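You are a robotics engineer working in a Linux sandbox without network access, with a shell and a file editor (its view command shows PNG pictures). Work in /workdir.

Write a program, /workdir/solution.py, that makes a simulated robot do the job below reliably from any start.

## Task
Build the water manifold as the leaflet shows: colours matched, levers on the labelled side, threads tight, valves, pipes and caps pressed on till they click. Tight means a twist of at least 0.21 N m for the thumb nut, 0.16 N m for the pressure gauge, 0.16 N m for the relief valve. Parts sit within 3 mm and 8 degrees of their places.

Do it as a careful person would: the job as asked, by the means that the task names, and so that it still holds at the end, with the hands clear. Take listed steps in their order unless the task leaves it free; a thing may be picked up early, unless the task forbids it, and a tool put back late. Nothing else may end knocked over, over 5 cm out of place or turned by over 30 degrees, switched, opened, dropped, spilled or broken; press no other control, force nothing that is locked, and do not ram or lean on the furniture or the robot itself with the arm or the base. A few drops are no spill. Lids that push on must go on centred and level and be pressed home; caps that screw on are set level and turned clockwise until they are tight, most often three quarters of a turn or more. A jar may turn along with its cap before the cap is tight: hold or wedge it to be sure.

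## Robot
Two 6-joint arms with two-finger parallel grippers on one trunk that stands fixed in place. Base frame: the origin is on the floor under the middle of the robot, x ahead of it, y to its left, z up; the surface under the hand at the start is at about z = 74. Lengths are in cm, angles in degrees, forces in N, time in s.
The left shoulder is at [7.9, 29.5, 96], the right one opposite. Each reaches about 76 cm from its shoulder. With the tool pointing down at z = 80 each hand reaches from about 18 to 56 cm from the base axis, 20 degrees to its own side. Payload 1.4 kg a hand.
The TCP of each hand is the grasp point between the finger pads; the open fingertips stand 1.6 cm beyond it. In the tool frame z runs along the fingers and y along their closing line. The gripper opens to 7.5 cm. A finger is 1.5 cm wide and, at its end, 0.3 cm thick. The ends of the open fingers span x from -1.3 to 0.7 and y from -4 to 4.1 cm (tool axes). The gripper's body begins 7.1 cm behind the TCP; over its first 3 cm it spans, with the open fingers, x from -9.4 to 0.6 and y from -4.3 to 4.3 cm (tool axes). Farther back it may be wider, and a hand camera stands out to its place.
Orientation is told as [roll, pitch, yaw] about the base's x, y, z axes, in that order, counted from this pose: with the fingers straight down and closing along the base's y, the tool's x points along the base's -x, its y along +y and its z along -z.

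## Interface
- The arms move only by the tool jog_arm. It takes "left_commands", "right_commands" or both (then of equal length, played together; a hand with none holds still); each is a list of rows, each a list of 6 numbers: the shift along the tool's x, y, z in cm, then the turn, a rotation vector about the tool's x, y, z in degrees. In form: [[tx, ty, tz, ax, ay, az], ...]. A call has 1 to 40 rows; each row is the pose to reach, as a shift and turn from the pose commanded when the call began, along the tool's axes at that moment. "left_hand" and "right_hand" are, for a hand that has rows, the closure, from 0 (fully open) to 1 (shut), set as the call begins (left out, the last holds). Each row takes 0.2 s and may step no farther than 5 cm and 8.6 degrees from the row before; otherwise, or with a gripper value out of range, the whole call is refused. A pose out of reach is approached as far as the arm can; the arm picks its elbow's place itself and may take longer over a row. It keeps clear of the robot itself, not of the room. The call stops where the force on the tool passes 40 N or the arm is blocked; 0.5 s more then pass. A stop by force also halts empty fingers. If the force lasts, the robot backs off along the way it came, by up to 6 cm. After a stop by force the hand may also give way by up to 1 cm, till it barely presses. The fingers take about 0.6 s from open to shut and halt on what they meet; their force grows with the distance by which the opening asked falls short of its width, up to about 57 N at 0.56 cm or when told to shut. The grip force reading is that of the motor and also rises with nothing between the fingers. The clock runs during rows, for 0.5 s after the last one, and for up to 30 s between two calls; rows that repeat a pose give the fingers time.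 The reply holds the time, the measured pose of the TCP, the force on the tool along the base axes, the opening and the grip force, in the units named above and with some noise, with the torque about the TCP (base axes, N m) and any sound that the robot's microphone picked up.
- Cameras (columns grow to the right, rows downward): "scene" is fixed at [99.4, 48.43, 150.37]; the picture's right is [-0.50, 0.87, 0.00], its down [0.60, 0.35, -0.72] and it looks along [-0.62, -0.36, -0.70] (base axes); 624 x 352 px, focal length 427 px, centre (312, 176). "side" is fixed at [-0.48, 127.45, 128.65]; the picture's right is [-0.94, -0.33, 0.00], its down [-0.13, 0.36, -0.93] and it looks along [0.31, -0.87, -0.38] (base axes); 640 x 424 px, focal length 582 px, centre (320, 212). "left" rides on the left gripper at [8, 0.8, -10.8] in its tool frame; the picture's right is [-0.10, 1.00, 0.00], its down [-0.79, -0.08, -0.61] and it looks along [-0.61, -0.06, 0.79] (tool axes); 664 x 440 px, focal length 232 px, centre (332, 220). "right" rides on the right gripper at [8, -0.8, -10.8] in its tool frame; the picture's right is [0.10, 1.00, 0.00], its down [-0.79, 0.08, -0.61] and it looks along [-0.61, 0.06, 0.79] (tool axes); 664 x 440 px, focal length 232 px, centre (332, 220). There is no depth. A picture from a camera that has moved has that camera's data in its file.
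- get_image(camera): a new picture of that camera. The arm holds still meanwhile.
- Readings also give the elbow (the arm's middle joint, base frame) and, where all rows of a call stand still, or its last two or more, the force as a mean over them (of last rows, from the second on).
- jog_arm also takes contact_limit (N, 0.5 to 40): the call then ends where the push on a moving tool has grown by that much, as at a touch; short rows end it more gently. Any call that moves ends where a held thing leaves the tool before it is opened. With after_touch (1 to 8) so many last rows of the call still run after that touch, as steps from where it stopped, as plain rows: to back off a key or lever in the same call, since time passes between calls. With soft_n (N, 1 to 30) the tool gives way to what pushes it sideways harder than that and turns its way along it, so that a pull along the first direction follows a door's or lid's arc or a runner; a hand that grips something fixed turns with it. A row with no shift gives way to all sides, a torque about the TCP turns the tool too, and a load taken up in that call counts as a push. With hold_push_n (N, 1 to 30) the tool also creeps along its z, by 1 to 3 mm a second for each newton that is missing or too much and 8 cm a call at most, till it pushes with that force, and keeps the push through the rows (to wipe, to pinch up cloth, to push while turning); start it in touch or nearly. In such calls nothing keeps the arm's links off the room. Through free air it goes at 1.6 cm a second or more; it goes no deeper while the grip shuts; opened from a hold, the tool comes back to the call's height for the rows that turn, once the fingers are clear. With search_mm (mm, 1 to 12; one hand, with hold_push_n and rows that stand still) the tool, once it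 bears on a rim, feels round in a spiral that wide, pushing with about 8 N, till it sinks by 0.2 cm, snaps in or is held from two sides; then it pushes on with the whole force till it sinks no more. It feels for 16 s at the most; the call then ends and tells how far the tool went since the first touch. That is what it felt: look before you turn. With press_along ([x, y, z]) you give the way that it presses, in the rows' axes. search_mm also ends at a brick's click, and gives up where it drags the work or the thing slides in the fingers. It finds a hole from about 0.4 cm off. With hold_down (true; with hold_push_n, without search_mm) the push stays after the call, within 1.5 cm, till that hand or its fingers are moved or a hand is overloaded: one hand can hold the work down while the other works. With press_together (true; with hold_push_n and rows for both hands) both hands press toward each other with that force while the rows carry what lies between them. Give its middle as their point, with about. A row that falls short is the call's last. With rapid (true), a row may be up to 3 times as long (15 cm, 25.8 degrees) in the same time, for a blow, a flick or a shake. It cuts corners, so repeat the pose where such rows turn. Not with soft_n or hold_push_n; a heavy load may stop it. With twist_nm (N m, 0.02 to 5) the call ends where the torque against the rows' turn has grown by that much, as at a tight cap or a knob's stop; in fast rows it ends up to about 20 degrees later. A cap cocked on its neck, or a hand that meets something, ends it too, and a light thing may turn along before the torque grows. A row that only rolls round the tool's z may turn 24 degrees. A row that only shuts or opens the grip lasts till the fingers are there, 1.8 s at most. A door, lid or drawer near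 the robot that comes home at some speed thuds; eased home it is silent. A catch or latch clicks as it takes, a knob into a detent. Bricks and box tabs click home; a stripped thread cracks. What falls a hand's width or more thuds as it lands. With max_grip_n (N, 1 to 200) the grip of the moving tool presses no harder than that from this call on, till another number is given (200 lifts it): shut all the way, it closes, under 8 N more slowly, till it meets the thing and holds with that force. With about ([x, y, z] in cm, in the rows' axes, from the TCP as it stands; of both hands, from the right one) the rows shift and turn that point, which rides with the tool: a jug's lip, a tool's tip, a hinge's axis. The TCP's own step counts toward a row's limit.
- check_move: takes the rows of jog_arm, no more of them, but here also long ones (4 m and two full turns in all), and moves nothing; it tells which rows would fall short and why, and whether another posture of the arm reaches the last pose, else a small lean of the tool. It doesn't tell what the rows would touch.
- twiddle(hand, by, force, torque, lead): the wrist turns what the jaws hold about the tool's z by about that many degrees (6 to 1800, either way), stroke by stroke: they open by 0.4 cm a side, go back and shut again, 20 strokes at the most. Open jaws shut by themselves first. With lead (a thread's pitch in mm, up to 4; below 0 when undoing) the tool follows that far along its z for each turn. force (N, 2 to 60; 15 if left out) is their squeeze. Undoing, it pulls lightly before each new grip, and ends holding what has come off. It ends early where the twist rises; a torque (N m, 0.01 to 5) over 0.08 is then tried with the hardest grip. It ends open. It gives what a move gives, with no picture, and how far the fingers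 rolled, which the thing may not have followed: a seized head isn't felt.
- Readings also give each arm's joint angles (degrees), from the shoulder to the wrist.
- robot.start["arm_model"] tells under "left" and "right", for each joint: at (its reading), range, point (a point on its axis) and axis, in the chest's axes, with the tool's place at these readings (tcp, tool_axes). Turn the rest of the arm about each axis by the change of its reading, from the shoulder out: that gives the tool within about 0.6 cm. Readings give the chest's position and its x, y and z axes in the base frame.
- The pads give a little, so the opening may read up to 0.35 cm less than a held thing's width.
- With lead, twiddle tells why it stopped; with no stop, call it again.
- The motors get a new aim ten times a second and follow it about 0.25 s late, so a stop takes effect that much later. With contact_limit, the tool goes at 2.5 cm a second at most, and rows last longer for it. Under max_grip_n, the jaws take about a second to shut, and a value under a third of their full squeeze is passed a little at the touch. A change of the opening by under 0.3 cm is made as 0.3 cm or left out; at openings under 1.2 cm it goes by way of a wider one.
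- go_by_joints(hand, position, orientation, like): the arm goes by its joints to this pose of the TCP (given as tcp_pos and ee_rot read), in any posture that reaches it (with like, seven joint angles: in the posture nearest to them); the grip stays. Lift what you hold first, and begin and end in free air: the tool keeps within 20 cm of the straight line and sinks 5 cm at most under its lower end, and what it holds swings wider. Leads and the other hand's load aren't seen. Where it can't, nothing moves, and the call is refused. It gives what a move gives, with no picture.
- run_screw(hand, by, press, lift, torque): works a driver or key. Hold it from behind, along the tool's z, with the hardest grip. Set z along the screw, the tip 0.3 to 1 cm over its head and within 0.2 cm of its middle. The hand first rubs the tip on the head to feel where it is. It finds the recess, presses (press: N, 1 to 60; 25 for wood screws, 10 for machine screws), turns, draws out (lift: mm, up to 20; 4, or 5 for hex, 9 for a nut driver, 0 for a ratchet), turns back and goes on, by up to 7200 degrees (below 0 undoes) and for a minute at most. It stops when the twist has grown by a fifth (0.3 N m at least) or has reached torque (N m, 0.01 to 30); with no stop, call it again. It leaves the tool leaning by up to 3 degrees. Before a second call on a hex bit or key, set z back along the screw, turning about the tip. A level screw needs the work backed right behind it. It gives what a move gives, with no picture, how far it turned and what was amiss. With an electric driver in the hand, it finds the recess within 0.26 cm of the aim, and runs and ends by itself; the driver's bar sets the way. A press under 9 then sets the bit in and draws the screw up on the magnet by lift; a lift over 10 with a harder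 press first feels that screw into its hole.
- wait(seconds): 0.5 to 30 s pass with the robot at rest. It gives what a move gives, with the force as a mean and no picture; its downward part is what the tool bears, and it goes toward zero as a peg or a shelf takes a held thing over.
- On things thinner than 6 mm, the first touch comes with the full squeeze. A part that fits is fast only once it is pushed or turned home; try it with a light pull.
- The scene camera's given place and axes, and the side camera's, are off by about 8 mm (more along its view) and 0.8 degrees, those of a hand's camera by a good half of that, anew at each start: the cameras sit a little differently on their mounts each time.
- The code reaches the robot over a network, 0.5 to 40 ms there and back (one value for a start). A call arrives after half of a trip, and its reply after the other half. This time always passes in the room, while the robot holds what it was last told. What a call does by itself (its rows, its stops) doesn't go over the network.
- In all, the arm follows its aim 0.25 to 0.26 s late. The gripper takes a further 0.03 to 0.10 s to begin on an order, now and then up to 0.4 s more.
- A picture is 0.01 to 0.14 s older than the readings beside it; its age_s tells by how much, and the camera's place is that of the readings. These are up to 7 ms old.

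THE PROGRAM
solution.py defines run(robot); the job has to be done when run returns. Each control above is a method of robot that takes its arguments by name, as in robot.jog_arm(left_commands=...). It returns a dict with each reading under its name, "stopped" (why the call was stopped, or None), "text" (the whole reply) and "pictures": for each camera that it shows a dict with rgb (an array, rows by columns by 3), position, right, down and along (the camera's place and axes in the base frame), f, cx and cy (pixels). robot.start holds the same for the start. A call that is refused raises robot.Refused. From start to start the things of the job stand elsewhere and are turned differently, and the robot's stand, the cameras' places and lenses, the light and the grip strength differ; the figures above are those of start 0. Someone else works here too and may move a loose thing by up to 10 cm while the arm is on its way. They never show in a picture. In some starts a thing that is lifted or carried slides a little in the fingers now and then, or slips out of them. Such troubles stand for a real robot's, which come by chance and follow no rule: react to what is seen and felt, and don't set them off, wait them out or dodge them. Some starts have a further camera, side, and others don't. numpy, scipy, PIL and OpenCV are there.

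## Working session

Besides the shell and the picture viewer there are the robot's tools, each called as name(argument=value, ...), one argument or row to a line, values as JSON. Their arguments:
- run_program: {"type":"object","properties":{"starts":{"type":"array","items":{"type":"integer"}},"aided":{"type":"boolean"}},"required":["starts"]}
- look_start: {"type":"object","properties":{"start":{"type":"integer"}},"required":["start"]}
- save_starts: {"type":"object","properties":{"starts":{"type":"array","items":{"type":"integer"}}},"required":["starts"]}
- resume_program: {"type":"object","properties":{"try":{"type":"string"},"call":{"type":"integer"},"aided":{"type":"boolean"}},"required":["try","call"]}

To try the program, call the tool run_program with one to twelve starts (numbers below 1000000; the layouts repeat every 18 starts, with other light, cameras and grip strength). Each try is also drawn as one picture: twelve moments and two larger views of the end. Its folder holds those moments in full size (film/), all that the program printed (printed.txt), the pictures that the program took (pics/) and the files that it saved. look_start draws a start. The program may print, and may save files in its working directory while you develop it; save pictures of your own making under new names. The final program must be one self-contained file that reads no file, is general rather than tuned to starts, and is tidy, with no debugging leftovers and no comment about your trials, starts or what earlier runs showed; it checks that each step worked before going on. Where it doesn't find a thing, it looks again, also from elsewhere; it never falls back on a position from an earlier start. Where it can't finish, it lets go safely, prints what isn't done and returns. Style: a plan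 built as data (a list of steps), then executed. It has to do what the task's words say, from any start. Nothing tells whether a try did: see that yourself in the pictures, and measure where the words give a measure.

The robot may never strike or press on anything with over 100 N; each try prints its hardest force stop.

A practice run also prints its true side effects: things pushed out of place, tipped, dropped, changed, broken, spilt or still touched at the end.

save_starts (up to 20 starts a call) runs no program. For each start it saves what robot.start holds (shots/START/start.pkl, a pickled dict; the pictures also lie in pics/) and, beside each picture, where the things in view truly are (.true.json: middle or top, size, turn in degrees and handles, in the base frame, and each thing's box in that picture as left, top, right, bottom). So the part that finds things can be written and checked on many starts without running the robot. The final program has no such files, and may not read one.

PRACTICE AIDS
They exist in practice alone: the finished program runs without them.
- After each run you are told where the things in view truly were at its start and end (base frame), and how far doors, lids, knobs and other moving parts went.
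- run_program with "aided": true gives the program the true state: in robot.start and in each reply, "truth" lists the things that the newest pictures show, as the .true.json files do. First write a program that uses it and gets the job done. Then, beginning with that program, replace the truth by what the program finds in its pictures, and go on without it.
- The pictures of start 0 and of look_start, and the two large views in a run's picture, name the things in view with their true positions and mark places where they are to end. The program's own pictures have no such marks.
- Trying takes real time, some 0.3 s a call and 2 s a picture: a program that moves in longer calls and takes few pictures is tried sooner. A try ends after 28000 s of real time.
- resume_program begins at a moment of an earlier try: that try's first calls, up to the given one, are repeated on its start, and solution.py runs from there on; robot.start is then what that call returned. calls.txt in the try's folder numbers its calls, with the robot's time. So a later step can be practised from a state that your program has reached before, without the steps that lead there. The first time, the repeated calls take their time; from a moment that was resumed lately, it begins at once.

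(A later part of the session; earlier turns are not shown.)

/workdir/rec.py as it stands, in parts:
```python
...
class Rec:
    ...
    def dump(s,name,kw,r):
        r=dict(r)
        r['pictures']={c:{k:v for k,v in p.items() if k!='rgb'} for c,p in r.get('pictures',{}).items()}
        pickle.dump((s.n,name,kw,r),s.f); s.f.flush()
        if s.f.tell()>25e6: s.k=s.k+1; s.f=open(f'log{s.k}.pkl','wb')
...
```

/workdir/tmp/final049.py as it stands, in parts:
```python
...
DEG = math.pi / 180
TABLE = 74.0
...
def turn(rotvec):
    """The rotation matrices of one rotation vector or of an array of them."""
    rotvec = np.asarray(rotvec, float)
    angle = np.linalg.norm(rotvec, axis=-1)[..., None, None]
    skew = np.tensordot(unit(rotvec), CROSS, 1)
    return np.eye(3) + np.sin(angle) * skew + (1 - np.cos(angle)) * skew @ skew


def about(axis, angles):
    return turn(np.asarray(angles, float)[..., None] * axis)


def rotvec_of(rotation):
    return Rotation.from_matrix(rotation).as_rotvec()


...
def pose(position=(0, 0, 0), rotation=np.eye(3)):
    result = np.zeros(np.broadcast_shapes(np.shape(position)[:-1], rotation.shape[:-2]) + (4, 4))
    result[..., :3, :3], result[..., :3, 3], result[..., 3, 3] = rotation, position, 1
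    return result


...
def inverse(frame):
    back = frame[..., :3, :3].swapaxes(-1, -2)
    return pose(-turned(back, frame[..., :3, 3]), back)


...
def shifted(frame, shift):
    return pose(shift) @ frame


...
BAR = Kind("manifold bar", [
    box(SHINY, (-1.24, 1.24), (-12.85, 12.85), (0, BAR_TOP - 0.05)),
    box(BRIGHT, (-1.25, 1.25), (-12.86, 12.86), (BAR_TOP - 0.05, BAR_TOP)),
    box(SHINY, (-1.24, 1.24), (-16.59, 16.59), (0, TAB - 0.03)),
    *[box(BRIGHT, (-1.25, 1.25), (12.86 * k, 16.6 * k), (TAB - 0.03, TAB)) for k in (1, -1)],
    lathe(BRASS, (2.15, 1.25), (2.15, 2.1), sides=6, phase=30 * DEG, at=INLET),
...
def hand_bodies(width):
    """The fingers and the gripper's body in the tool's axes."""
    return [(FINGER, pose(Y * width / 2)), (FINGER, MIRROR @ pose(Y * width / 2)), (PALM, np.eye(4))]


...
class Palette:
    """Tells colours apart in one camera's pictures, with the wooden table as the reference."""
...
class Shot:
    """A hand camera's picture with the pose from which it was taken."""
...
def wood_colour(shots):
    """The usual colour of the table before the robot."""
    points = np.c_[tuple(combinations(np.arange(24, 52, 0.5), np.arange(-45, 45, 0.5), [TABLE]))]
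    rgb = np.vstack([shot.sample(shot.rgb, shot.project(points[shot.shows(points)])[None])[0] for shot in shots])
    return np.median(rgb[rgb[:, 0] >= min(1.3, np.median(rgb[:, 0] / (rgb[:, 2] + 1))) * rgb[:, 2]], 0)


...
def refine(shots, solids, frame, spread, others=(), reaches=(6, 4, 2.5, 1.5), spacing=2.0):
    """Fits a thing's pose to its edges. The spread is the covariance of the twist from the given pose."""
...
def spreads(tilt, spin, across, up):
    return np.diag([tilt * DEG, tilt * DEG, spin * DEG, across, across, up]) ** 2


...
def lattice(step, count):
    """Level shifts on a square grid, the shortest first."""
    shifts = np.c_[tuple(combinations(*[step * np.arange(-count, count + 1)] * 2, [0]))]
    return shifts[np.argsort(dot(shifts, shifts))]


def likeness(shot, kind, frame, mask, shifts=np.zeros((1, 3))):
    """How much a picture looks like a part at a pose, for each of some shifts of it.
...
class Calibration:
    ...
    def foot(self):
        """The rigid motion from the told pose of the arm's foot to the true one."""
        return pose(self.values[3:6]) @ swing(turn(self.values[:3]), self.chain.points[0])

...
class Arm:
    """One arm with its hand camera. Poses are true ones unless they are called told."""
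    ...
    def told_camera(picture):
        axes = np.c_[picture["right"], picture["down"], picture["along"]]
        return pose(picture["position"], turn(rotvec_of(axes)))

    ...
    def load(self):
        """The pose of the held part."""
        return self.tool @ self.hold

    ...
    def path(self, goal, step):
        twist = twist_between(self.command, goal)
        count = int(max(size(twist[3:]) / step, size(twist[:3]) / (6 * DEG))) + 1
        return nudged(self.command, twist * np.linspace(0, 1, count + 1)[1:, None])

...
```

```bash
cd /workdir && sed -n 2040,2150p solution.py; echo ......; sed -n 2325,2400p solution.py; echo ......;  sed -n 2600,2883p solution.py
```

```text
PINCH = np.array([PAD_MIDDLE, 0, FINGERTIP - 0.7])


class Gone(Trouble):
    """A part is not where it was thought to be."""


def standoff(arm, tool, width, least):
    """The lowest pose above this one, and at least so far above it, that is well clear of everything."""
    obstacles, heights = arm.scene.obstacles(arm.held), least + np.arange(-2.1, 9, 0.7)
    poses = shifted(tool, arm.scene.way_up(tool) * heights[:, None])
    gaps = [arm.gap_at(each, obstacles, width) if arm.chain.margin(each) > 2 * DEG else -9 for each in arm.solve(poses)]
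    return poses[np.argmax(np.minimum(gaps, CLEAR) - 0.5 * (heights < least - 0.1) * (least + 3 - heights))]


def opening_for(arm, span, tool, part):
    """An opening that leaves about as much room beside a part as beside its neighbours."""
    margins, obstacles = np.array([0.25, 0.4, 0.6, 0.9, 1.3]), arm.scene.obstacles(part)
    widths = np.minimum(span + 2 * margins, OPEN)
    gaps = np.array([room(arm, tool, width, obstacles, 4.0) for width in widths])
    gaps[1:] = np.minimum.accumulate(gaps[1:])
    return widths[np.argmax(np.minimum(gaps, margins) + 0.1 * margins) if gaps.max() > 0 else 1]


def headroom(part, tool):
    """How far the tool must rise from a grasp for its fingertips to be over the part."""
    return apply(part.frame, part.kind.skin)[:, 2].max() + 0.6 - apply(tool, Z * FINGERTIP)[2]


def reach_down(arm, part, grasp):
    """Looks at a part closely and puts the open fingers round it."""
    scene, name = arm.scene, part.kind.name
    above = headroom(part, part.frame @ grasp.frame)
    arm.travel(standoff(arm, part.frame @ grasp.frame, OPEN, above + 2.0), OPEN)
    shots = [arm.look()]
    seen = track(shots, scene, part)
    if seen is None:
        shots = [arm.look_at(part.centre, 20)]
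        seen = track(shots, scene, part)
        arm.travel(standoff(arm, part.frame @ grasp.frame, OPEN, above + 2.0))
    if seen is False:
        raise Gone(f"the {name} is not where it was")
    if not part.mounted and second_thought(shots[-1], scene, part):
        raise Trouble(f"the {name} looks different from near")
    if part.mounted and part.kind in LEVERS and not part.clicked and exchange_ends(shots[-1], scene, part):
        part.mounted = False
        raise Trouble(f"the {name} is upside down on its port")
    for other in scene.parts:
        if other is not part and not other.mounted and size(other.centre - part.centre) < 12:
            track(shots, scene, other, 1.0)
    width = opening_for(arm, grasp.span, part.frame @ grasp.frame, part)
    hover = shifted(part.frame @ grasp.frame, above * scene.way_up(part.frame @ grasp.frame))
    arm.check(arm.line(hover, width=width))
    arm.settle(hover, 0.12, 0.3)
    shots.append(arm.look())
    if not (track(shots, scene, part, 0.5, 0.4 if seen else 0.6) or seen and track(shots[1:], scene, part) is not False):
        raise Gone(f"the {name} is not where it was")
    tool = part.frame @ grasp.frame
    arm.check(arm.shift(tool[:3, 3] - arm.tool[:3, 3], 0.7))
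    arm.settle(tool, 0.08, 0.08, 8)
    if size(twist_between(arm.tool, tool)[3:] / [0.4, 0.4, 0.7 if part.kind in (SPACER, CAP) else 0.4]) > 1:
        part.unsure = not part.mounted and part.kind is not BAR
        raise Trouble(f"the fingers do not get down to the {name}")


def take_hold(arm, part, grasp):
    """Shuts the fingers on the part that is between them."""
    tool = part.frame @ grasp.frame
    arm.play([arm.command] * 3, 0.0)
    if not -0.5 < arm.width - grasp.grip.width < 0.2 + grasp.grip.bulge:
        part.unsure = not part.mounted and part.kind is not BAR
        raise Trouble(f"the fingers did not shut on the {part.kind.name} as they should")
    slip = twist_between(pose(PINCH), inverse(arm.tool) @ tool @ pose(PINCH)) * [0, 1, 0, 1, 0, 1]
    arm.held, arm.held_width = part, arm.width
    arm.hold = nudged(pose(PINCH), slip) @ pose(-PINCH) @ inverse(grasp.frame)


def sight_held(arm, shot):
    """Corrects the pose of the held part in the hand, in case it has slid."""
    view, kind = copy.copy(shot), arm.held.kind
    view.camera, lever_shows = arm.lens, kind in VALVES.values() and abs(arm.hold[1, 0]) < 0.8

    def fit_from(hold, slide):
        spread = np.diag([0.8 * DEG, 10 * slide * DEG, 0.8 * DEG, slide, 0.04, slide]) ** 2
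        spread[:3, :3] += np.outer(hold[:3, 2], hold[:3, 2]) * ((5 if lever_shows else 1) * DEG) ** 2
        return refine([view], kind.solids, hold, carried(spread, PINCH, hold[:3, 3]), (), (6, 4, 2.5, 1.5))

    shifts = lattice(0.2, 7)[:, [0, 2, 1]]
    holds = swing(about(Y, np.arange(-40, 41, 5) * DEG), PINCH) @ arm.hold
    scores = np.array([likeness(view, kind, hold, view.open, shifts)[0] for hold in holds])
    scores -= 0.1 * dot(shifts, shifts) + 0.1 * abs(np.linspace(-1, 1, len(holds)))[:, None]
    best, shift = np.unravel_index(scores.argmax(), scores.shape)
    slid = shifted(holds[best], shifts[shift])
    slid = turn_lever(view, kind, slid, view.open) if lever_shows else slid
    sunk = [] if kind.height < 3 else shifted(arm.hold, np.outer([0.7, 1.4, 2.1], -arm.tool[2, :3] * [1, 0, 1]))
    fit, other = fit_from(arm.hold, 0.1), max((fit_from(hold, 0.25) for hold in (slid, *sunk)), key=lambda each: each.hits)
    swung = size(twist_between(arm.hold, other.frame)[:2])
    end_on = abs(other.frame[:3, 2] @ unit(apply(other.frame, kind.middle) - view.origin)) > 0.99 and not kind.squat
    if other.hits > (1.3 + 2 * swung * kind.squat) * fit.hits + 5 and other.share > 0.5 and not end_on:
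        fit = other
    if fit.share > 0.25:
        arm.hold = fit.frame


def lift(arm):
    """Raises the held part clear of what it stood on, and out from under the robot's beam."""
    under = BEAM_FRONT + 1.5 - apply(inverse(arm.scene.trunk) @ arm.load, arm.held.kind.skin)[:, 0].min()
    up = 2.5 * arm.scene.way_up(arm.tool)
    arm.check(arm.shift(up + max(under - up[0], 0) * X, 0.6))
    arm.check(arm.line(standoff(arm, arm.tool, arm.width, 2.1), 1.0))
......
                break
            tool = shifted(seat, Z * (rise + 0.9)) @ inverse(arm.hold)
            if not close:
                arm.check(arm.line(tool, 1.0))
            arm.settle(tool, 0.06 if close else 0.15, 0.25)
        else:
            return seat


def looks_right(miss):
    return size(miss[3:]) < 0.33 and size(miss[:2]) < 7 * DEG


def sight_seated(arm, shot, part, place, starts, spin=0.01):
    """Fits a part on its mate to a picture, once from each of some twists from its place. Spin is in degrees."""
    scene, kind = arm.scene, part.kind
    shot.camera = scene.plate @ inverse(sight_mount(arm, shot, part).frame) @ shot.camera
    spread = spreads(0.3, 0.3, 0.1, 0.3) if kind is BAR else spreads(2, spin, 0.06, 0.3)
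    return [refine([shot], kind.solids, nudged(scene.plate @ place, start), spread, scene.bodies(part), (4, 2.5, 1.5))
            for start in starts]


def inspect(arm, part, place, fast):
    """Measures a part that was just let go on its mate. Gives its twist from its place, or None if it is not there.

    It takes a second look, from another side, where the first one is poor or goes against what was felt.
    """
    miss = None
    for again in (False, True):
        shot = arm.look_at(part.centre, 16, unit(np.array([0.7, 0, -1]))) if again else arm.look()
        fits = sight_seated(arm, shot, part, place, np.outer([0, 0.5, 1.0], np.r_[0, 0, 0, Z]))
        fit = max(fits, key=lambda each: each.hits * (1.15 if fast and each is fits[0] else 1))
        if fit.hits > 12 and fit.share > 0.4:
            part.frame, miss = fit.frame, twist_between(arm.scene.plate @ place, fit.frame)
            if looks_right(miss) or not fast:
                break
    return miss


def lever_turn(arm, valve, place, tolerance):
    """By how much a valve is turned from its place, seen from the lever's side; from three places if it seems far off."""
    turns, spins = [], np.r_[0, -6, 6, -12, 12, -20:-90:-10, 20:90:10] * DEG
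    for aside in (0, -0.5, 0.5):
        shot = arm.look_at(valve.centre, 17, unit(arm.scene.plate[:3, :3] @ [0.9, aside, -1]))
        fits = sight_seated(arm, shot, valve, place, np.outer(spins, np.r_[Z, 0, 0, 0]), 6)
        fit = max(fits, key=lambda each: each.hits * each.share * (1.1 if each is fits[0] else 1))
        if fit.hits > 25 and fit.share > 0.45:
            turns.append(twist_between(arm.scene.plate @ place, fit.frame)[2])
            if abs(turns[-1]) < tolerance - DEG:
                return turns[-1]
    if not turns:
        raise Trouble(f"the lever of the {valve.kind.name} is not to be seen")
    return np.median(turns)


def read_labels(arm, bar):
    """The colours of the labels under the bar's ports."""
    patch = np.c_[tuple(combinations([-1.3], np.linspace(-1, 1, 7), [1.5, 1.7, 1.9]))]
    odds = np.zeros((len(PORTS), len(LABELLED)))
    for aside in (0, 0.4, -0.4):
        shot = arm.look_at(bar.centre, 19, unit(bar.frame[:3, :3] @ [1, aside, -0.9]))
        shot.camera = arm.scene.plate @ inverse(sight_mount(arm, shot).frame) @ shot.camera
        for k, port in enumerate(PORTS):
            points = apply(bar.frame, patch + Y * port)
            odds[k] += [np.mean(shot.odds_at(colour, shot.project(points)) * shot.shows(points))
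                        for colour in LABELLED.values()]
        ports, colours = linear_sum_assignment(-odds)
        if np.sort(odds[ports, colours])[1] > 0.5:
            return [list(LABELLED)[colour] for colour in colours]
    raise Trouble("the labels on the bar cannot be read")


# ---------------------------------------------------------------- making parts fast

@dataclass
class Loose:
......
    """
    name: str
    kind: object
    base: str
    along: float
    height: float
    joint: Loose
    port: int = None


@dataclass(eq=False)
class LeverCheck:
    """A look at a fitted valve's lever, which is set right if it is off by more than the tolerance."""
    name: str
    valve: Fitting
    tolerance: float


ENDS = [("inlet", 1), ("far", -1)]
SLEEVE_ON_STUD, BAR_ON_STUDS = Loose(rise=4.7, entry=0.6), Bridging(rise=2.5, entry=0.55)
NUT_THREAD = Threaded(rise=2.08, entry=0.6, pitch=0.125, turns=6, twist=0.21, pace=8 * DEG)
STUB_THREAD = Threaded(rise=1.2, entry=0.3, pitch=0.2, turns=3, twist=0.16, pace=5 * DEG)
VALVE_FIT, CAP_FIT = Snapped(rise=1.5, entry=0.35), Snapped(rise=1.35, entry=0.35)
PIPE_FIT = Socketed(rise=1.55, entry=0.5)
VALVE_STEP = [Fitting(f"valve {k + 1}", VALVES, "bar", along, BAR_TOP, VALVE_FIT, k) for k, along in enumerate(PORTS)]

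# The leaflet's steps in their order. The tasks within one step may be done in any order.
PLAN = [
    [Fitting(f"spacer at the {end} end", SPACER, "plate", k * STUD_SPAN, PLATE_TOP, SLEEVE_ON_STUD) for end, k in ENDS],
    [Fitting("bar", BAR, "plate", 0, PLATE_TOP + SPACER.height, BAR_ON_STUDS)],
    [Fitting(f"thumb nut at the {end} end", NUT, "plate", k * STUD_SPAN, PLATE_TOP + SPACER.height + TAB, NUT_THREAD)
     for end, k in ENDS],
    [Fitting("pressure gauge", GAUGE, "bar", STUB_SPAN, BAR_TOP, STUB_THREAD)],
    [Fitting("relief valve", RELIEF, "bar", -STUB_SPAN, BAR_TOP, STUB_THREAD)],
    VALVE_STEP,
    [LeverCheck(f"lever check at {valve.name}", valve, 4 * DEG) for valve in VALVE_STEP],
    [Fitting(f"pipe {k + 1}", PIPES, f"valve {k + 1}", 0, 3.45, PIPE_FIT, k) for k in range(len(PORTS))],
    [Fitting(f"cap {k + 1}", CAP, f"pipe {k + 1}", 0, 5.55, CAP_FIT) for k in range(len(PORTS))],
    [LeverCheck(f"last lever check at {valve.name}", valve, 6 * DEG) for valve in VALVE_STEP],
]
ROUNDS, TRIES = 3, 4
FAULTS = (Trouble, ValueError, IndexError)


class Job:
    """Carries the plan out, and keeps track of what is where."""

    def __init__(self, robot):
        self.scene = Scene()
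        self.arms = [Arm(robot, side, self.scene) for side in ("left", "right")]
        self.random = np.random.default_rng(0)
        self.labels, self.tumbled, self.lost_at = None, False, None
        self.parts, self.done, self.fast, self.shunned = {}, set(), set(), {}

    def use(self, arm):
        """Makes room for one arm."""
        for other in self.arms:
            if other is not arm:
                park(other)
        return arm

    def nearer_arm(self, point):
        return min(self.arms, key=lambda arm: size(apply(arm.calibration.foot, arm.chain.points[0]) - point))

    def prepare(self):
        """Calibrates both arms and finds the parts."""
        for arm in self.arms:
            calibrate(self.use(arm), self.scene)
        place_trunk(self.arms, self.scene)
        for _ in range(2):
            if self.scene.missing():
                self.survey(table_places(self.scene))

    def survey(self, places):
        """Looks over some places of the table: drops the parts that have gone from there and finds the missing ones."""
        scene, shots = self.scene, []
        scene.surveyed = False
        for arm in self.arms:
            own = places[arm.sign * (places[:, 1] - scene.plate[1, 3]) > -3]
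            if len(own) > 0.15 * len(places):
                own = scan(self.use(arm), scene, own, self.random)
                if arm.sign not in scene.trays and (tray := search_tray(own, scene, arm.sign)) is not None:
                    scene.trays[arm.sign] = tray
                shots += own
        if shots and not scene.leaflet_seen and (foot := search_leaflet(shots, scene)) is not None:
            scene.leaflet, scene.leaflet_seen = leaflet_at(foot, 1.2), True
        for part in scene.parts:
            views = [] if part.mounted else best_shots(shots, part.centre, 2)
            if views and size(views[0].origin - part.centre) < 36:
                if part.edges < 0.5 and part.unsure or all(track([view], scene, part, 1.0) is False for view in views):
                    scene.forget(part)
        if shots and scene.missing():
            scene.parts += find_parts(shots, scene, places, self.tumbled)
        scene.surveyed = True

    def loose_part(self, kind, goal, rank=0):
        """The loose part of a kind that is nearest to its goal, or the next by rank. Looks for one if none is known."""
        scene, places = self.scene, table_places(self.scene)
        for radius in (13, np.inf, np.inf, None):
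            parts = [part for part in scene.parts if part.kind is kind and not part.mounted]
            if self.lost_at is None and parts:
                return sorted(parts, key=lambda part: (part.edges < 0.4, size(part.centre - goal[:3, 3])))[rank % len(parts)]
            if radius is None:
                raise Trouble(f"no {kind.name} is to be seen")
            if self.lost_at is not None:
                places, self.lost_at = places[np.linalg.norm((places - self.lost_at)[:, :2], axis=1) < radius], None
            self.survey(places)
            self.tumbled |= kind in scene.missing()
            places = table_places(scene)

    def kind_for(self, fitting):
        if fitting.port is None:
            return fitting.kind
        if self.labels is None:
            bar = self.parts["bar"]
            self.labels = read_labels(self.use(self.nearer_arm(bar.centre)), bar)
        return fitting.kind[self.labels[fitting.port]]

    def place_for(self, fitting):
        """Where a fitting's part is to sit, upright, in the plate's axes."""
        base = np.eye(4) if fitting.base == "plate" else inverse(self.scene.plate) @ self.parts[fitting.base].frame
        mouth = apply(base, (0, fitting.along, fitting.height + fitting.joint.rise))
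        return pose(mouth - Z * fitting.joint.rise, about(Z, heading(base)))

    def fetch(self, fitting, wanted, goal):
        """Takes a part in a grasp that serves at its goal, setting it down and taking it anew as often as needed."""
        shunned = self.shunned.setdefault(fitting.name, [])
        for _ in range(8):
            part = wanted
            try:
                if part.unsure:
                    examine(self.use(self.nearer_arm(part.centre)), part)
                if not part.mounted:
                    self.scene.ground(part)
                carry = plan_carry(self.arms, self.scene, part, goal, fitting.joint, shunned)
                arm, part = self.use(carry.arm), carry.part
                turned_anew = part.mounted and not part.kind.keyed
                part.frame = pose(part.frame[:3, 3], carry.end[:3, :3]) if turned_anew else carry.start
                shunned.append((arm, 0, part.frame @ carry.grasp.frame))
                reach_down(arm, part, carry.grasp)
            except (Gone, HemmedIn):
                if part.mounted:
                    find_plate(arm)
                if not part.mounted or len(shunned) > 2 and fitting.name not in self.fast:
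                    self.lose(part, part.centre)
                raise
            if carry.shove:
                self.lose(part, part.centre)
                arm.check(arm.shift((carry.end - carry.start)[:3, 3], 0.5))
                raise Trouble(f"the {part.kind.name} had to be pushed into the open first")
            take_hold(arm, part, carry.grasp)
            shunned.pop()
            if not part.mounted:
                lift(arm)
            if carry.final:
                shunned.append((arm, 1, carry.end @ carry.grasp.frame))
                return carry
            set_down(arm, carry.end)
        raise Trouble(f"the {wanted.kind.name} does not get nearer to its place")

    def fit(self, fitting, attempt):
        """Fetches a fitting's part, puts it on its mate, makes it fast and checks it."""
        scene, joint = self.scene, fitting.joint
        goal = self.place_for(fitting)
        part = self.parts.get(fitting.name) or self.loose_part(self.kind_for(fitting), scene.plate @ goal, attempt // 2)
        carry = self.fetch(fitting, part, scene.plate @ goal)
        arm, place, fresh = carry.arm, inverse(scene.plate) @ carry.end, not part.mounted
        if fresh:
            part.clicked = False
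            descent = self.enter(arm, place, joint)
            part.frame, part.mounted, self.parts[fitting.name] = arm.load, True, part
        else:
            squared = pose(arm.load[:3, 3], carry.end[:3, :3]) @ inverse(arm.hold)
            if not arm.line(squared, twist_nm=0.6)["stopped"] and part.kind.keyed:
                arm.settle(squared, 0.3, 0.3, 4)
            descent = Descent(arm, pose([*arm.load[:2, 3], carry.end[2, 3]], carry.end[:3, :3]), joint.rise)
            descent.sink(0.8)
        fast = joint.fasten(arm, descent, fresh)
        let_go(arm)
        self.judge(fitting, part, place, fast, inspect(arm, part, place, fast))

    def judge(self, fitting, part, place, fast, miss):
        """Counts a fitting as done if it felt fast and looks right, or if it has felt fast twice."""
        if miss is None and not (fast and fitting.joint.proven):
            self.lose(part, part.centre)
            raise Trouble(f"the {part.kind.name} is not on its place")
        right = miss is None or looks_right(miss)
        if not (fast and (right or fitting.name in self.fast) or right and not fitting.joint.felt):
            self.fast |= {fitting.name} if fast else set()
            raise Trouble(f"the {part.kind.name} is not home yet")
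        seat = self.scene.plate @ place
        part.frame = seat if miss is None else nudged(seat, miss * [0, 0, 1, 1, 1, 0])
        self.done.add(fitting.name)

    def check_lever(self, check, attempt):
        """Measures a valve's lever, and takes the valve again to turn it if it is off."""
        valve, place = self.parts[check.valve.name], self.place_for(check.valve)
        turn = lever_turn(self.use(self.nearer_arm(valve.centre)), valve, place, check.tolerance)
        valve.frame = pose(valve.frame[:3, 3], about(Z, heading(self.scene.plate @ place) + turn))
        if abs(turn) > min(check.tolerance + attempt * DEG, 7 * DEG):
            self.fast.add(check.valve.name)
            self.fit(check.valve, attempt)
            raise Trouble(f"the {valve.kind.name} had to be turned by {turn / DEG:.0f} degrees")
        self.done.add(check.name)

    def enter(self, arm, place, joint):
        """Brings the held part to its mate and feels it in. A part that will not come up again is in as well."""
        for again, stride in enumerate((0.085, 0.15, 0.11)):
            descent = Descent(arm, present(arm, place, joint.rise, again > 0), joint.rise)
            descent.approach()
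            if descent.feel_in(joint.entry, joint.hop, stride):
                descent.sink(0.8)
                if descent.is_in(joint.lowest, joint.proud):
                    return descent
            arm.check(arm.line(shifted(arm.tool, Z * (joint.rise + 3 - descent.height)), 1.0))
            if descent.height < joint.rise + 0.9:
                descent.sink(0.8)
                return descent
        raise Trouble(f"the {arm.held.kind.name} does not find its way in")

    def lose(self, part, near):
        """Notes that a part has to be looked for."""
        self.scene.forget(part)
        self.parts = {name: other for name, other in self.parts.items() if other is not part}
        self.fast &= set(self.parts)
        self.lost_at = near if part.edges > 0.3 else None

    def recover(self):
        """Brings the hands back to being empty and clear, whatever has gone wrong."""
        for arm in self.arms:
            if arm.held and arm.held.mounted:
                let_go(arm)
            elif arm.emptied:
                self.lose(arm.held, arm.tool[:3, 3])
                arm.held, self.tumbled = None, True
            elif arm.held:
                part = arm.held
                arm.shift(3 * self.scene.way_up(arm.tool), 1.0)
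                set_down(arm, plan_stop(self.arms, self.scene, arm))
                part.unsure |= self.tumbled and part.kind.squat
            if arm.gap_at(arm.joints, self.scene.obstacles(), OPEN) < CLEAR or arm.width < 1:
                arm.relax(min(arm.width + 1, OPEN))
                arm.shift(5 * self.scene.way_up(arm.tool), 1.0)

    def do(self, step):
        """Does the tasks of one step; one that keeps failing is tried again after the others."""
        building = isinstance(step[0], Fitting)
        for _, task, attempt in itertools.product(range(ROUNDS if building else 1), step, range(TRIES)):
            if task.name not in self.done:
                try:
                    (self.fit if building else self.check_lever)(task, attempt)
                except FAULTS as trouble:
                    print(f"{task.name}: {trouble}")
                    self.tidy_up()
        if building and any(task.name not in self.done for task in step):
            raise Trouble("a step failed again and again")

    def tidy_up(self):
        for _ in range(3):
            try:
                return self.recover()
            except FAULTS as trouble:
                print(f"while clearing the hands: {trouble}")

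    def finish(self):
        self.tidy_up()
        for arm in self.arms:
            try:
                park(arm)
            except FAULTS as trouble:
                print(trouble)


def run(robot):
    job = Job(robot)
    try:
        job.prepare()
        for step in PLAN:
            job.do(step)
    except FAULTS as trouble:
        print(f"Giving up: {trouble}")
    job.finish()
    left = [task.name for step in PLAN for task in step if task.name not in job.done]
    print(f"Not done: {', '.join(left)}" if left else "The manifold is built.")
```

```bash
cd /workdir && ls tmp/*.py | tr '\n' ' '; echo; cat py; nproc; sed -n 195,278p solution.py; grep -n "^class Shot" -A95 solution.py; sed -n 655,678p solution.py; grep -n "^LEVERS\|^SPINS" -A2 solution.py
```

```text
tmp/a1.py tmp/a2.py tmp/a3.py tmp/a4.py tmp/a5.py tmp/b1.py tmp/b159.py tmp/b2.py tmp/b3.py tmp/b4.py tmp/b5.py tmp/bar.py tmp/boot.py tmp/c1.py tmp/c159.py tmp/capture.py tmp/capture2.py tmp/cm.py tmp/d1.py tmp/d2.py tmp/d3.py tmp/d4.py tmp/d5.py tmp/e1.py tmp/end.py tmp/end2.py tmp/ends.py tmp/ends2.py tmp/exp_block.py tmp/f1.py tmp/far.py tmp/far2.py tmp/far3.py tmp/far4.py tmp/final035.py tmp/final037.py tmp/final044.py tmp/final049.py tmp/g1.py tmp/g2.py tmp/g3.py tmp/g4.py tmp/g5.py tmp/g6.py tmp/gap.py tmp/h1.py tmp/h2.py tmp/h3.py tmp/hops.py tmp/hs.py tmp/hu.py tmp/hu2.py tmp/k1.py tmp/k2.py tmp/l1.py tmp/lb.py tmp/leant.py tmp/lf.py tmp/lv.py tmp/mem.py tmp/nu.py tmp/nu2.py tmp/nut171.py tmp/o1.py tmp/o2.py tmp/ob.py tmp/p1.py tmp/p2.py tmp/p3.py tmp/p4.py tmp/p5.py tmp/p6.py tmp/peg.py tmp/q.py tmp/q1.py tmp/q2.py tmp/q3.py tmp/r1.py tmp/r2.py tmp/r3.py tmp/r4.py tmp/r5.py tmp/raw.py tmp/s1.py tmp/s2.py tmp/s3.py tmp/s4.py tmp/s5.py tmp/s6.py tmp/sag.py tmp/sc1.py tmp/sc2.py tmp/sl.py tmp/smoke.py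 tmp/sol034.py tmp/sol036.py tmp/sol043.py tmp/sol_old.py tmp/st.py tmp/st1.py tmp/st2.py tmp/st3.py tmp/st4.py tmp/st5.py tmp/st6.py tmp/st7.py tmp/st8.py tmp/stub_solution.py tmp/t1.py tmp/t2.py tmp/t3.py tmp/tile.py tmp/tk.py tmp/tl.py tmp/top.py tmp/tr.py tmp/tx.py tmp/v1.py tmp/v2.py tmp/v3.py tmp/v4.py tmp/v5.py tmp/v6.py tmp/v7.py tmp/yaw.py tmp/z2.py 
#!/bin/bash
PYTHONPATH=/workdir:$PYTHONPATH OMP_NUM_THREADS=1 OPENBLAS_NUM_THREADS=1 exec python3 "$@"
2
            if len(near):
                meets = solid.entry(start, local[near])
                first = meets < depth[near]
                depth[near[first]], colour[near[first]] = meets[first], solid.colour
    return depth, colour


# ---------------------------------------------------------------- the things of the job and the hand

@dataclass
class Grip:
    """A place at which the fingers may take a part: their tips pass it by the depth.

    Turns are directions of the closing line in degrees, and the offset moves the place along it.
    Leans are the least and the greatest angle, in degrees, by which the fingers may point away from the part's foot.
    An endwise grip closes along the part's axis; its turns are the directions from which the fingers come.
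    What stands out beside the place by no more than the bulge may come between the fingers.
    """
    height: float
    width: float
    depth: float
    turns: tuple = (0,)
    offset: float = 0.0
    cost: float = 0.0
    leans: tuple = (0, 140)
    endwise: bool = False
    bulge: float = 0.06


@dataclass(eq=False)
class Kind:
    """A sort of part. Its z axis points up once it is fitted, and its origin is the middle of its foot.

    The weight, in N, is given where it is enough to bend the arm.
    """
    name: str
    solids: list
    grips: list = ()
    rests: list = ()
    keyed: bool = False
    weight: float = 0.0

    def __post_init__(self):
        self.corners = np.vstack([solid.corners for solid in self.solids])
        self.height = self.corners[:, 2].max()
        self.middle, self.squat = Z * self.height / 2, self.height < 4.5
        self.reach = np.linalg.norm(self.corners - self.middle, axis=1).max()
        self.skin = np.vstack([solid.skin(max(0.6, self.reach / 20)) for solid in self.solids])
        self.rests = [self.resting(*angles) for angles in [(0, 0), *self.rests]]
        self.faces = {}

    def resting(self, tilt, spin=0):
        """The pose in which the part, tilted by so many degrees, touches the floor with its middle over the origin."""
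        rotation = about(Y, tilt * DEG) @ about(Z, spin * DEG)
        return pose(-turned(rotation, self.middle) * [1, 1, 0] - Z * (self.corners @ rotation[2]).min(), rotation)

    def propped(self, frame):
        """Whether the part could keep this pose only by leaning on something."""
        ups = np.array([rest[2, :3] for rest in self.rests])
        apart = angle_between(ups, frame[2, :3]) if self.keyed else angle_between(ups, Z) - angle_between(frame[2, :3], Z)
        return abs(apart).min() > 7 * DEG

    def face(self, direction):
        """Points that stand for the part as seen along a direction, with their colours, and points just around it."""
        key = tuple(np.round(direction * 8).astype(int))
        if key not in self.faces:
            along = unit(np.array(key, float))
            axes = np.linalg.svd(along[None])[2][1:]
            cell = min(math.sqrt(ConvexHull(self.skin @ axes.T).volume / 90), 0.6)
            ticks = cell * np.arange(-int(self.reach / cell) - 2, int(self.reach / cell) + 3)
            points = self.middle + np.c_[tuple(combinations(ticks, ticks))] @ axes
            eye = self.middle - 300 * along
            depth, colour = cast([(self.solids, np.eye(4))], eye, unit(points - eye))
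            hit = np.isfinite(depth)
            apart, (rows, columns) = ndimage.distance_transform_edt(~hit.reshape(len(ticks), -1), return_indices=True)
            ring, nearest = (apart.ravel() > 1) & (apart.ravel() <= 2), (rows * len(ticks) + columns).ravel()
            points = eye + unit(points - eye) * depth[nearest, None]
            inner, ring = hit & (colour != SHINY), np.flatnonzero(ring & (colour[nearest] != SHINY))[::2]
            points[inner] -= 0.08 * unit((points[inner] - self.middle) @ axes.T @ axes)
            colours = np.r_[np.where(colour == BRASS, POLISHED, colour)[inner], colour[nearest[ring]]]
            self.faces[key] = np.vstack([points[inner], points[ring]]), colours, inner.sum(), inner.sum() * cell ** 2
        return self.faces[key]


461:class Shot:
462-    """A hand camera's picture with the pose from which it was taken."""
463-
464-    NEAR = 2.0
465-
466-    def __init__(self, picture, camera, palette, hand=(), told=None):
467-        self.rgb = np.ascontiguousarray(picture["rgb"], np.uint8)
468-        self.focal, self.centre = picture["f"], np.array([picture["cx"], picture["cy"]])
469-        self.extent = np.array(self.rgb.shape[1::-1])
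470-        self.camera, self.palette, self.hand, self.told = camera, palette, list(hand), told
471-        self.shades = palette.index(self.rgb) if palette else None
472-        self.open = cv2.erode(1 - self.cover(self.fingers()), np.ones((5, 5)), borderValue=0)
473-
474-    def odds(self, colour):
475-        """For each pixel, from 0 to 1, how well it goes with a colour."""
476-        return self.palette.table[colour][self.shades] / np.float32(255)
477-
478-    def odds_at(self, colours, pixels):
479-        columns, rows = self.cells(pixels)
480-        return self.palette.table[colours, self.shades[rows, columns]] / np.float32(255)
481-
482-    def cells(self, pixels):
483-        return (np.clip(pixels[..., k], 0, self.extent[k] - 1).astype(np.int32) for k in (0, 1))
484-
485-    def shows(self, points, mask=None):
486-        """Which points lie in the picture, clear of the hand."""
487-        columns, rows = self.cells(self.project(points))
488-        return (self.depth(points) > self.NEAR) & ((self.open if mask is None else mask)[rows, columns] > 0)
489-
490-    def cover(self, bodies):
491-        """The picture's pixels that some (solids, pose) pairs would fill."""
492-        mask = np.zeros(self.rgb.shape[:2], np.uint8)
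493-        for solids, frame in bodies:
494-            for solid in solids:
495-                corners = self.ahead(apply(frame, solid.corners))
496-                if len(corners):
497-                    hull = cv2.convexHull(np.round(4 * self.project(corners) - 2).astype(np.int32))
498-                    cv2.fillConvexPoly(mask, hull, 1, shift=2)
499-        return mask
500-
501-    def depth(self, points):
502-        return (points - self.origin) @ self.camera[:3, 2]
503-
504-    def ahead(self, corners):
505-        """The corners of that piece of a convex solid which lies well before the camera."""
506-        depth = self.depth(corners) - self.NEAR
507-        front, back = combinations(np.flatnonzero(depth > 0), np.flatnonzero(depth <= 0))
508-        shares = depth[front] / (depth[front] - depth[back])
509-        return np.vstack([corners[depth > 0], corners[front] + shares[:, None] * (corners[back] - corners[front])])
510-
511-    @property
512-    def origin(self):
513-        return self.camera[:3, 3]
514-
515-    def fingers(self):
516-        return [(solids, self.camera @ frame) for solids, frame in self.hand]
517-
518-    def project(self, points):
519-        local = (np.asarray(points) - self.origin) @ self.camera[:3, :3]
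520-        return self.centre + self.focal * local[..., :2] / np.maximum(local[..., 2:], 0.5)
521-
522-    def rays(self, pixels):
523-        flat = (np.asarray(pixels, float) - self.centre) / self.focal
524-        return unit(np.concatenate([flat, np.ones(flat.shape[:-1] + (1,))], -1) @ self.camera[:3, :3].T)
525-
526-    def inside(self, pixels, border=2):
527-        return ((pixels > border) & (pixels < self.extent - border)).all(-1)
528-
529-    @staticmethod
530-    def sample(image, pixels):
531-        """The image's values at a two-dimensional array of pixels."""
532-        grid = (pixels - 0.5).astype(np.float32)
533-        return cv2.remap(image.astype(np.float32, copy=False), grid, None, cv2.INTER_LINEAR, borderMode=cv2.BORDER_REPLICATE)
534-
535-
536-def wood_colour(shots):
537-    """The usual colour of the table before the robot."""
538-    points = np.c_[tuple(combinations(np.arange(24, 52, 0.5), np.arange(-45, 45, 0.5), [TABLE]))]
539-    rgb = np.vstack([shot.sample(shot.rgb, shot.project(points[shot.shows(points)])[None])[0] for shot in shots])
540-    return np.median(rgb[rgb[:, 0] >= min(1.3, np.median(rgb[:, 0] / (rgb[:, 2] + 1))) * rgb[:, 2]], 0)
541-
542-
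543-def outline(shot, solids, frame, others, spacing):
544-    """Points on a thing's visible colour edges: place on the thing, pixel, normal and the colour inside."""
545-    points, normals = [np.zeros((0, 3))], [np.zeros((0, 2))]
546-    for solid in solids:
547-        corners = shot.ahead(apply(frame, solid.corners))
548-        if not len(corners):
549-            continue
550-        hull = cv2.convexHull(shot.project(corners).astype(np.float32), returnPoints=False)[:, 0]
551-        ring = corners[np.r_[hull, hull[0]]]
552-        steps, depths = np.diff(shot.project(ring), axis=0), shot.depth(ring)
553-        run = np.r_[0, np.cumsum(np.linalg.norm(steps, axis=1))]
554-        along = np.arange(spacing / 2, run[-1], spacing)
555-        side = np.searchsorted(run, along) - 1
556-        share = (along - run[side]) / (run[side + 1] - run[side])

SPINS = pose(rotation=about(Z, -15 * DEG * np.arange(24)))


def lattice(step, count):
    """Level shifts on a square grid, the shortest first."""
    shifts = np.c_[tuple(combinations(*[step * np.arange(-count, count + 1)] * 2, [0]))]
    return shifts[np.argsort(dot(shifts, shifts))]


def likeness(shot, kind, frame, mask, shifts=np.zeros((1, 3))):
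    """How much a picture looks like a part at a pose, for each of some shifts of it.

    Gives the agreement (1 at best), the share of the part that is in view, and its area in square cm.
    """
    centre = apply(frame, kind.middle) + shifts.mean(0)
    points, colours, count, area = kind.face(unit(centre - shot.origin) @ frame[:3, :3])
    local = ((apply(frame, points) - shot.origin) @ shot.camera[:3, :3]).astype(np.float32)
    local = local + (shifts @ shot.camera[:3, :3]).astype(np.float32)[:, None]
    columns, rows = shot.cells(shot.centre + shot.focal * local[..., :2] / np.maximum(local[..., 2:], 0.5))
    shown = mask[rows, columns]
    odds = shot.palette.table[colours, shot.shades[rows, columns]] * shown / np.float32(255)
    seen, spill = shown[:, :count].sum(1) / max(count, 1), odds[:, count:].sum(1) / (shown[:, count:].sum(1) + 1)
    return 2 * odds[:, :count].sum(1) / max(count, 1) - seen * (1 + spill * (0.6 + spill)), seen, area
338:LEVERS = {kind: Kind("lever", [Solid(kind.solids[0].corners, SHINY), kind.solids[1]]) for kind in VALVES.values()}
339-STOCK = {BAR: 1, SPACER: 2, NUT: 2, GAUGE: 1, RELIEF: 1, CAP: 4,
340-         **{kind: 1 for kind in [*VALVES.values(), *PIPES.values()]}}
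--
656:SPINS = pose(rotation=about(Z, -15 * DEG * np.arange(24)))
657-
658-
```

```bash
cd /workdir && ls runs | tail -60 | tr '\n' ' '; echo; ls runs/049_start180/pics | head -90 | tr '\n' ' '; echo; cat runs/049_start180/pics/244_left.json; echo; sed -n 238,250p runs/049_start180/calls.txt | cut -c1-220; grep -n "def look\b" -A25 solution.py; grep -n "^def refine" -A12 solution.py
```

```text
036_start146 036_start147 037_start148 037_start149 037_start150 037_start151 037_start152 037_start153 037_start154 037_start155 037_start156 037_start157 037_start158 037_start159 038_start157 038_start159 039_start159 040_start159 041_start159 042_start159 043_start142 043_start143 043_start145 043_start148 043_start149 043_start150 043_start151 043_start152 043_start153 043_start155 043_start157 043_start159 044_start160 044_start161 044_start162 044_start163 044_start164 044_start165 044_start166 044_start167 044_start168 044_start169 044_start170 044_start171 045_start171 047_start171 048_start164 048_start169 049_start172 049_start173 049_start174 049_start175 049_start176 049_start177 049_start178 049_start179 049_start180 049_start181 049_start182 049_start183 
000_left.json 000_left.png 000_right.json 000_right.png 000_scene.json 000_scene.png 000_side.json 000_side.png 002_left.json 002_left.png 004_right.json 004_right.png 009_left.json 009_left.png 013_left.json 013_left.png 017_left.json 017_left.png 020_left.json 020_left.png 024_left.json 024_left.png 028_left.json 028_left.png 032_left.json 032_left.png 035_left.json 035_left.png 039_left.json 039_left.png 044_right.json 044_right.png 048_right.json 048_right.png 052_right.json 052_right.png 056_right.json 056_right.png 060_right.json 060_right.png 063_right.json 063_right.png 067_right.json 067_right.png 071_right.json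 071_right.png 074_right.json 074_right.png 078_right.json 078_right.png 082_left.json 082_left.png 085_left.json 085_left.png 089_left.json 089_left.png 092_left.json 092_left.png 096_left.json 096_left.png 1007_left.json 1007_left.png 100_left.json 100_left.png 1010_left.json 1010_left.png 1016_left.json 1016_left.png 103_left.json 103_left.png 1040_left.json 1040_left.png 1056_left.json 1056_left.png 1061_left.json 1061_left.png 1075_left.json 1075_left.png 1078_left.json 1078_left.png 107_left.json 107_left.png 1084_left.json 1084_left.png 1097_left.json 1097_left.png 1100_left.json 1100_left.png 1105_left.json 1105_left.png 
{"position": [36.5, 3.31, 94.76], "right": [0.0926, -0.9957, 0.0085], "down": [-0.8565, -0.0753, 0.5105], "along": [-0.5076, -0.0546, -0.8598], "f": 232.4, "cx": 332.0, "cy": 220.0, "age_s": 0.027}
238 337.2 s jog_arm
239 338.6 s jog_arm
240 339.6 s wait
241 339.6 s get_image
242 340.9 s jog_arm
243 341.6 s jog_arm
244 342.7 s wait
245 342.7 s get_image
246 344.2 s jog_arm
247 344.9 s jog_arm
248 345.6 s jog_arm
249 346.3 s jog_arm
250 347.1 s jog_arm
1454:    def look(self):
1455-        self.take(self.robot.wait(seconds=0.5))
1456-        picture = self.robot.get_image(camera=self.side)["pictures"][self.side]
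1457-        told = (self.joints, self.slack, self.told_camera(picture) @ inverse(self.told_lens), self.told_lens)
1458-        hand = [(solids, inverse(self.lens) @ frame) for solids, frame in hand_bodies(self.width)]
1459-        camera = self.calibration.camera(*told)
1460-        if self.palette is None:
1461-            self.palette = Palette(wood_colour([Shot(picture, camera, None, hand)]))
1462-        return Shot(picture, camera, self.palette, hand, told)
1463-
1464-    def aimed(self, target, distance, yaw, pitch, roll=0.0, drop=-25 * DEG):
1465-        """Tool poses from which the camera shows a point some angle below the picture's middle."""
1466-        cameras = tool_pose((0, 0, 0), yaw, pitch, roll) @ self.lens
1467-        rays = turned(cameras, [0, math.sin(drop), math.cos(drop)])
1468-        cameras[..., :3, 3] = target - rays * np.asarray(distance)[..., None]
1469-        return cameras @ inverse(self.lens), rays
1470-
1471-    def first_free(self, tools, costs):
1472-        """The cheapest of some poses that is in reach and clear of everything."""
1473-        joints, obstacles = self.solve(tools), self.scene.obstacles(self.held)
1474-        order = np.argsort(costs + 0.1 * np.linalg.norm(joints - self.joints, axis=1))
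1475-        for k in order[self.chain.margin(joints)[order] > 4 * DEG][:600]:
1476-            if self.gap_at(joints[k], obstacles) >= 1.5:
1477-                return tools[k]
1478-        raise Trouble(f"the {self.side} arm finds no place to look from")
1479-
608:def refine(shots, solids, frame, spread, others=(), reaches=(6, 4, 2.5, 1.5), spacing=2.0):
609-    """Fits a thing's pose to its edges. The spread is the covariance of the twist from the given pose."""
610-    prior, stiffness = frame, np.linalg.inv(spread + 1e-10 * np.eye(6))
611-    information, hits, total = np.zeros((6, 6)), 0, 0
612-    for reach in reaches:
613-        marks, total = [], 0
614-        for shot in shots:
615-            points, pixels, normals, inner = outline(shot, solids, frame, [*others, *shot.fingers()], spacing)
616-            total += len(points)
617-            if len(points):
618-                offsets = find_edges(shot, pixels, normals, inner, reach)
619-                good = np.isfinite(offsets)
620-                marks.append((shot, points[good], (pixels + offsets[:, None] * normals)[good], normals[good]))
```

```bash
cd /workdir && cat tmp/ends2.py | head -50; grep -n "def told_camera" -A8 solution.py; grep -n "told_lens *=\|self.lens *=" solution.py; grep -n "^def hand_bodies" -A10 solution.py; grep -n "^TABLE\|^def spreads" -A3 solution.py; cat tmp/tl.py | head -30
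```

```text
import sys; sys.path.insert(0,'/workdir')
import lab,dev,glob,re,pickle,rec
from lab import *
sol.log=lambda *a:None
out=[]
for run in sys.argv[2:]:
    L=open(run+'/dbg.txt').read().split('\n'); cks=sorted(int(f.split('_')[-1][:-4]) for f in glob.glob(run+'/ck_*.pkl'))
    if not cks: continue
    SH={n:(cam,p,last) for n,cam,p,last in dev.shots(run)}; carry=None
    for l in L:
        m=re.match(r'\[(\d+)\]  carry (\w+) lever valve \[(.*?)\] (\S+)',l)
        if ' carry ' in l: carry=m
        if 'rivals' in l and carry:
            n=int(l[1:l.index(']')]); kind=VALVES[carry[2]]; c=np.array(carry[3].split(),float); up=float(carry[4])
            if 0.1<abs(up)<0.95: continue
            job=load(f'{run}/ck_{max(k for k in cks if k<n)}.pkl')[1]; cam,p,last=SH[n]; arm=job.arms[cam=='right']
            p=dict(p); p['rgb']=dev.rgb(p)
            class R:
                def wait(s,**k): return last
                def get_image(s,camera): return {'pictures':{camera:p}}
            arm.robot=R(); arm.joints=None; sh=arm.look(); sc=job.scene
            sc.parts=[q for q in sc.parts if q.kind is not kind]
            T=[t for t in p['truth'] or [] if t['name']==kind.name]
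            if not T: continue
            t=T[0]; floor=c[2]-(2.5 if abs(up)>.5 else 1.17)
            fr=[f for f in postures(kind,False) if (abs(f[2,2])>.5)==(abs(up)>.5)]; shifts=np.r_[c[:2],floor]+lattice(0.3,2)
            mask=sh.open; S=np.array([likeness(sh,kind,f,mask,shifts)[0] for f in fr]); b,s=np.unravel_index(S.argmax(),S.shape)
            part=Part(kind,polish(sh,kind,shifted(fr[b],shifts[s]),mask))
            if not track([sh],sc,part): continue
            mask=clear_view(sh,sc,part); row=[]
            for g in (part.frame,part.frame@swing(about(X,math.pi),kind.middle)):
                fit=refine([sh],kind.solids,g,rest_spread(kind,g,up=0.3),[sc.beam,*sc.bodies(part)],(5,3,2,1.5))
                row+=[fit.hits,fit.total,likeness(sh,kind,fit.frame,mask)[0][0],likeness(sh,LEVERS[kind],fit.frame,mask)[0][0]]
            out.append((run[-12:],n,carry[2],up,t['yaw'],t['tilt'],part.frame,sh.origin,row))
pickle.dump(out,open(sys.argv[1],'wb'))
1243:    def told_camera(picture):
1244-        axes = np.c_[picture["right"], picture["down"], picture["along"]]
1245-        return pose(picture["position"], turn(rotvec_of(axes)))
1246-
1247-    def take(self, reply):
1248-        def reading(name):
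1249-            return np.array(reply[f"{self.side}_{name}"], float)
1250-        rotation = Rotation.from_euler("xyz", reading("ee_rot"), degrees=True).as_matrix()
1251-        self.told = pose(reading("tcp_pos"), rotation @ TOOL_DOWN)
1238:        self.told_lens = inverse(self.told) @ self.told_camera(picture)
1239:        self.lens = self.told_lens
376:def hand_bodies(width):
377-    """The fingers and the gripper's body in the tool's axes."""
378-    return [(FINGER, pose(Y * width / 2)), (FINGER, MIRROR @ pose(Y * width / 2)), (PALM, np.eye(4))]
379-
380-
381-def balls(points, radius):
382-    return np.c_[points, np.full(len(points), radius)]
383-
384-
385-FINGER_BALLS = np.vstack([balls(solid.skin(spacing), radius) for solid, spacing, radius
386-                          in zip(FINGER_ROOM, (0.45, 0.8, 1.2, 1.2), (0.0, 0.15, 0.3, 0.3))])
23:TABLE = 74.0
24-TOOL_DOWN = np.diag([-1.0, 1.0, -1.0])
25-CROSS = np.cross(np.eye(3)[:, None], np.eye(3)).swapaxes(1, 2)
26-
--
650:def spreads(tilt, spin, across, up):
651-    return np.diag([tilt * DEG, tilt * DEG, spin * DEG, across, across, up]) ** 2
652-
653-
import sys,glob,os,json
run=sys.argv[1]; lo,hi=float(sys.argv[2]),float(sys.argv[3])
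P=sorted([p for p in glob.glob(f'runs/{run}/pics/*.png') if not os.path.basename(p).startswith('000')],key=lambda p:int(os.path.basename(p).split('_')[0]))
k=0; t0=0; line=''
for l in open(f'runs/{run}/calls.txt'):
    n,t,_,name=l.split()[:4]; t=float(t)
    if name=='get_image':
        p=P[k]; k+=1
        if lo<=t<=hi: print(line,'->',n,round(t),os.path.basename(p)[:-4],[round(x) for x in json.load(open(p[:-3]+'json'))['position']])
        line=''
    elif name=='jog_arm': line+=f' {t-t0:.1f}'
    t0=t
```

```bash
cd /workdir && cat > tmp/inl.py <<'E'
import sys,glob,os,json,pickle,time
sys.path.insert(0,'/workdir/tmp')
from final049 import *
from PIL import Image
LENS={'left':pose((8,.8,-10.8),turn(rotvec_of(np.c_[[-.10,1,0],[-.79,-.08,-.61],[-.61,-.06,.79]]))),
      'right':pose((8,-.8,-10.8),turn(rotvec_of(np.c_[[.10,1,0],[-.79,.08,-.61],[-.61,.06,.79]])))}
def shot_of(p,pal):
    side=os.path.basename(p)[:-4].split('_')[1]; j=json.load(open(p[:-3]+'json')); j['rgb']=np.array(Image.open(p).convert('RGB'))
    hand=[(s,inverse(LENS[side])@f) for s,f in hand_bodies(7.5)]
    return Shot(j,Arm.told_camera(j),pal,hand)
def num(p): return int(os.path.basename(p).split('_')[0])
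def palette(run,side):
    p=sorted([p for p in glob.glob(f'{run}/pics/*_{side}.png') if num(p)>0],key=num)[0]
    return Palette(wood_colour([shot_of(p,None)]))
if __name__=='__main__':
  out=[]
  for run in sys.argv[2:]:
    t0=time.time(); pals={}; got=0
    for p in sorted(glob.glob(f'{run}/pics/*_left.png')+glob.glob(f'{run}/pics/*_right.png'),key=num):
        if not 150<num(p)<700 or got>=5: continue
        side=os.path.basename(p)[:-4].split('_')[1]
        tool=Arm.told_camera(json.load(open(p[:-3]+'json')))@inverse(LENS[side])
        if tool[2,3]>86 or abs(tool[1,3])>16 or abs(tool[1,1])<0.8 or tool[0,3]>40: continue
        if side not in pals: pals[side]=palette(run,side)
        sh=shot_of(p,pals[side]); foot=tool[:3,3]+tool[:3,2]*(TABLE+3.7-tool[2,3])/tool[2,2]*0.5; foot[2]=TABLE
        yaw=math.atan2(tool[1,1],tool[0,1])-math.pi/2; shifts=lattice(0.4,7)
        fr=[pose(foot+Z*dz,about(Z,yaw+d*DEG)) for d in range(-8,9,2) for dz in (-1,0,1)]
        S=np.array([likeness(sh,BAR,f,sh.open,shifts)[0] for f in fr]); b,s=np.unravel_index(S.argmax(),S.shape)
        if S.max()<0.15: continue
        fits=[refine([sh],BAR.solids,shifted(fr[b],shifts[s])@pose(rotation=about(Z,k*math.pi)),spreads(3,2,.4,.8),(),(8,6,4,3,2,1.5)) for k in (0,1)]
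        fit=max(fits,key=lambda f:f.hits)
        if fit.share>0.45:
            got+=1; out.append((run,p,side,fit.frame,fit.share))
    print(run,got,round(time.time()-t0),flush=True)
  pickle.dump(out,open(sys.argv[1],'wb'))
E
(timeout 240 ./py tmp/inl.py tmp/inlA.pkl runs/049_* runs/037_start15[4-9] > tmp/inlA.txt 2>&1 &) ; timeout 240 ./py tmp/inl.py tmp/inlB.pkl runs/044_* runs/037_start14* runs/037_start15[0-3]; sleep 5; cat tmp/inlA.txt
```

```text
runs/044_start160 2 3
runs/044_start161 2 2
runs/044_start162 5 5
runs/044_start163 1 3
runs/044_start164 2 1
runs/044_start165 1 4
runs/044_start166 1 3
runs/044_start167 3 3
runs/044_start168 2 2
runs/044_start169 2 2
runs/044_start170 3 2
runs/044_start171 3 4
runs/037_start148 1 2
runs/037_start149 4 4
runs/037_start150 2 2
runs/037_start151 2 2
runs/037_start152 3 2
runs/037_start153 1 5
runs/049_start172 4 4
runs/049_start173 2 2
runs/049_start174 2 3
runs/049_start175 5 3
runs/049_start176 2 2
runs/049_start177 5 4
runs/049_start178 3 2
runs/049_start179 3 3
runs/049_start180 4 2
runs/049_start181 2 3
runs/049_start182 2 1
runs/049_start183 2 3
runs/037_start154 2 3
runs/037_start155 2 2
runs/037_start156 3 2
runs/037_start157 5 4
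runs/037_start158 3 2
runs/037_start159 5 5
```

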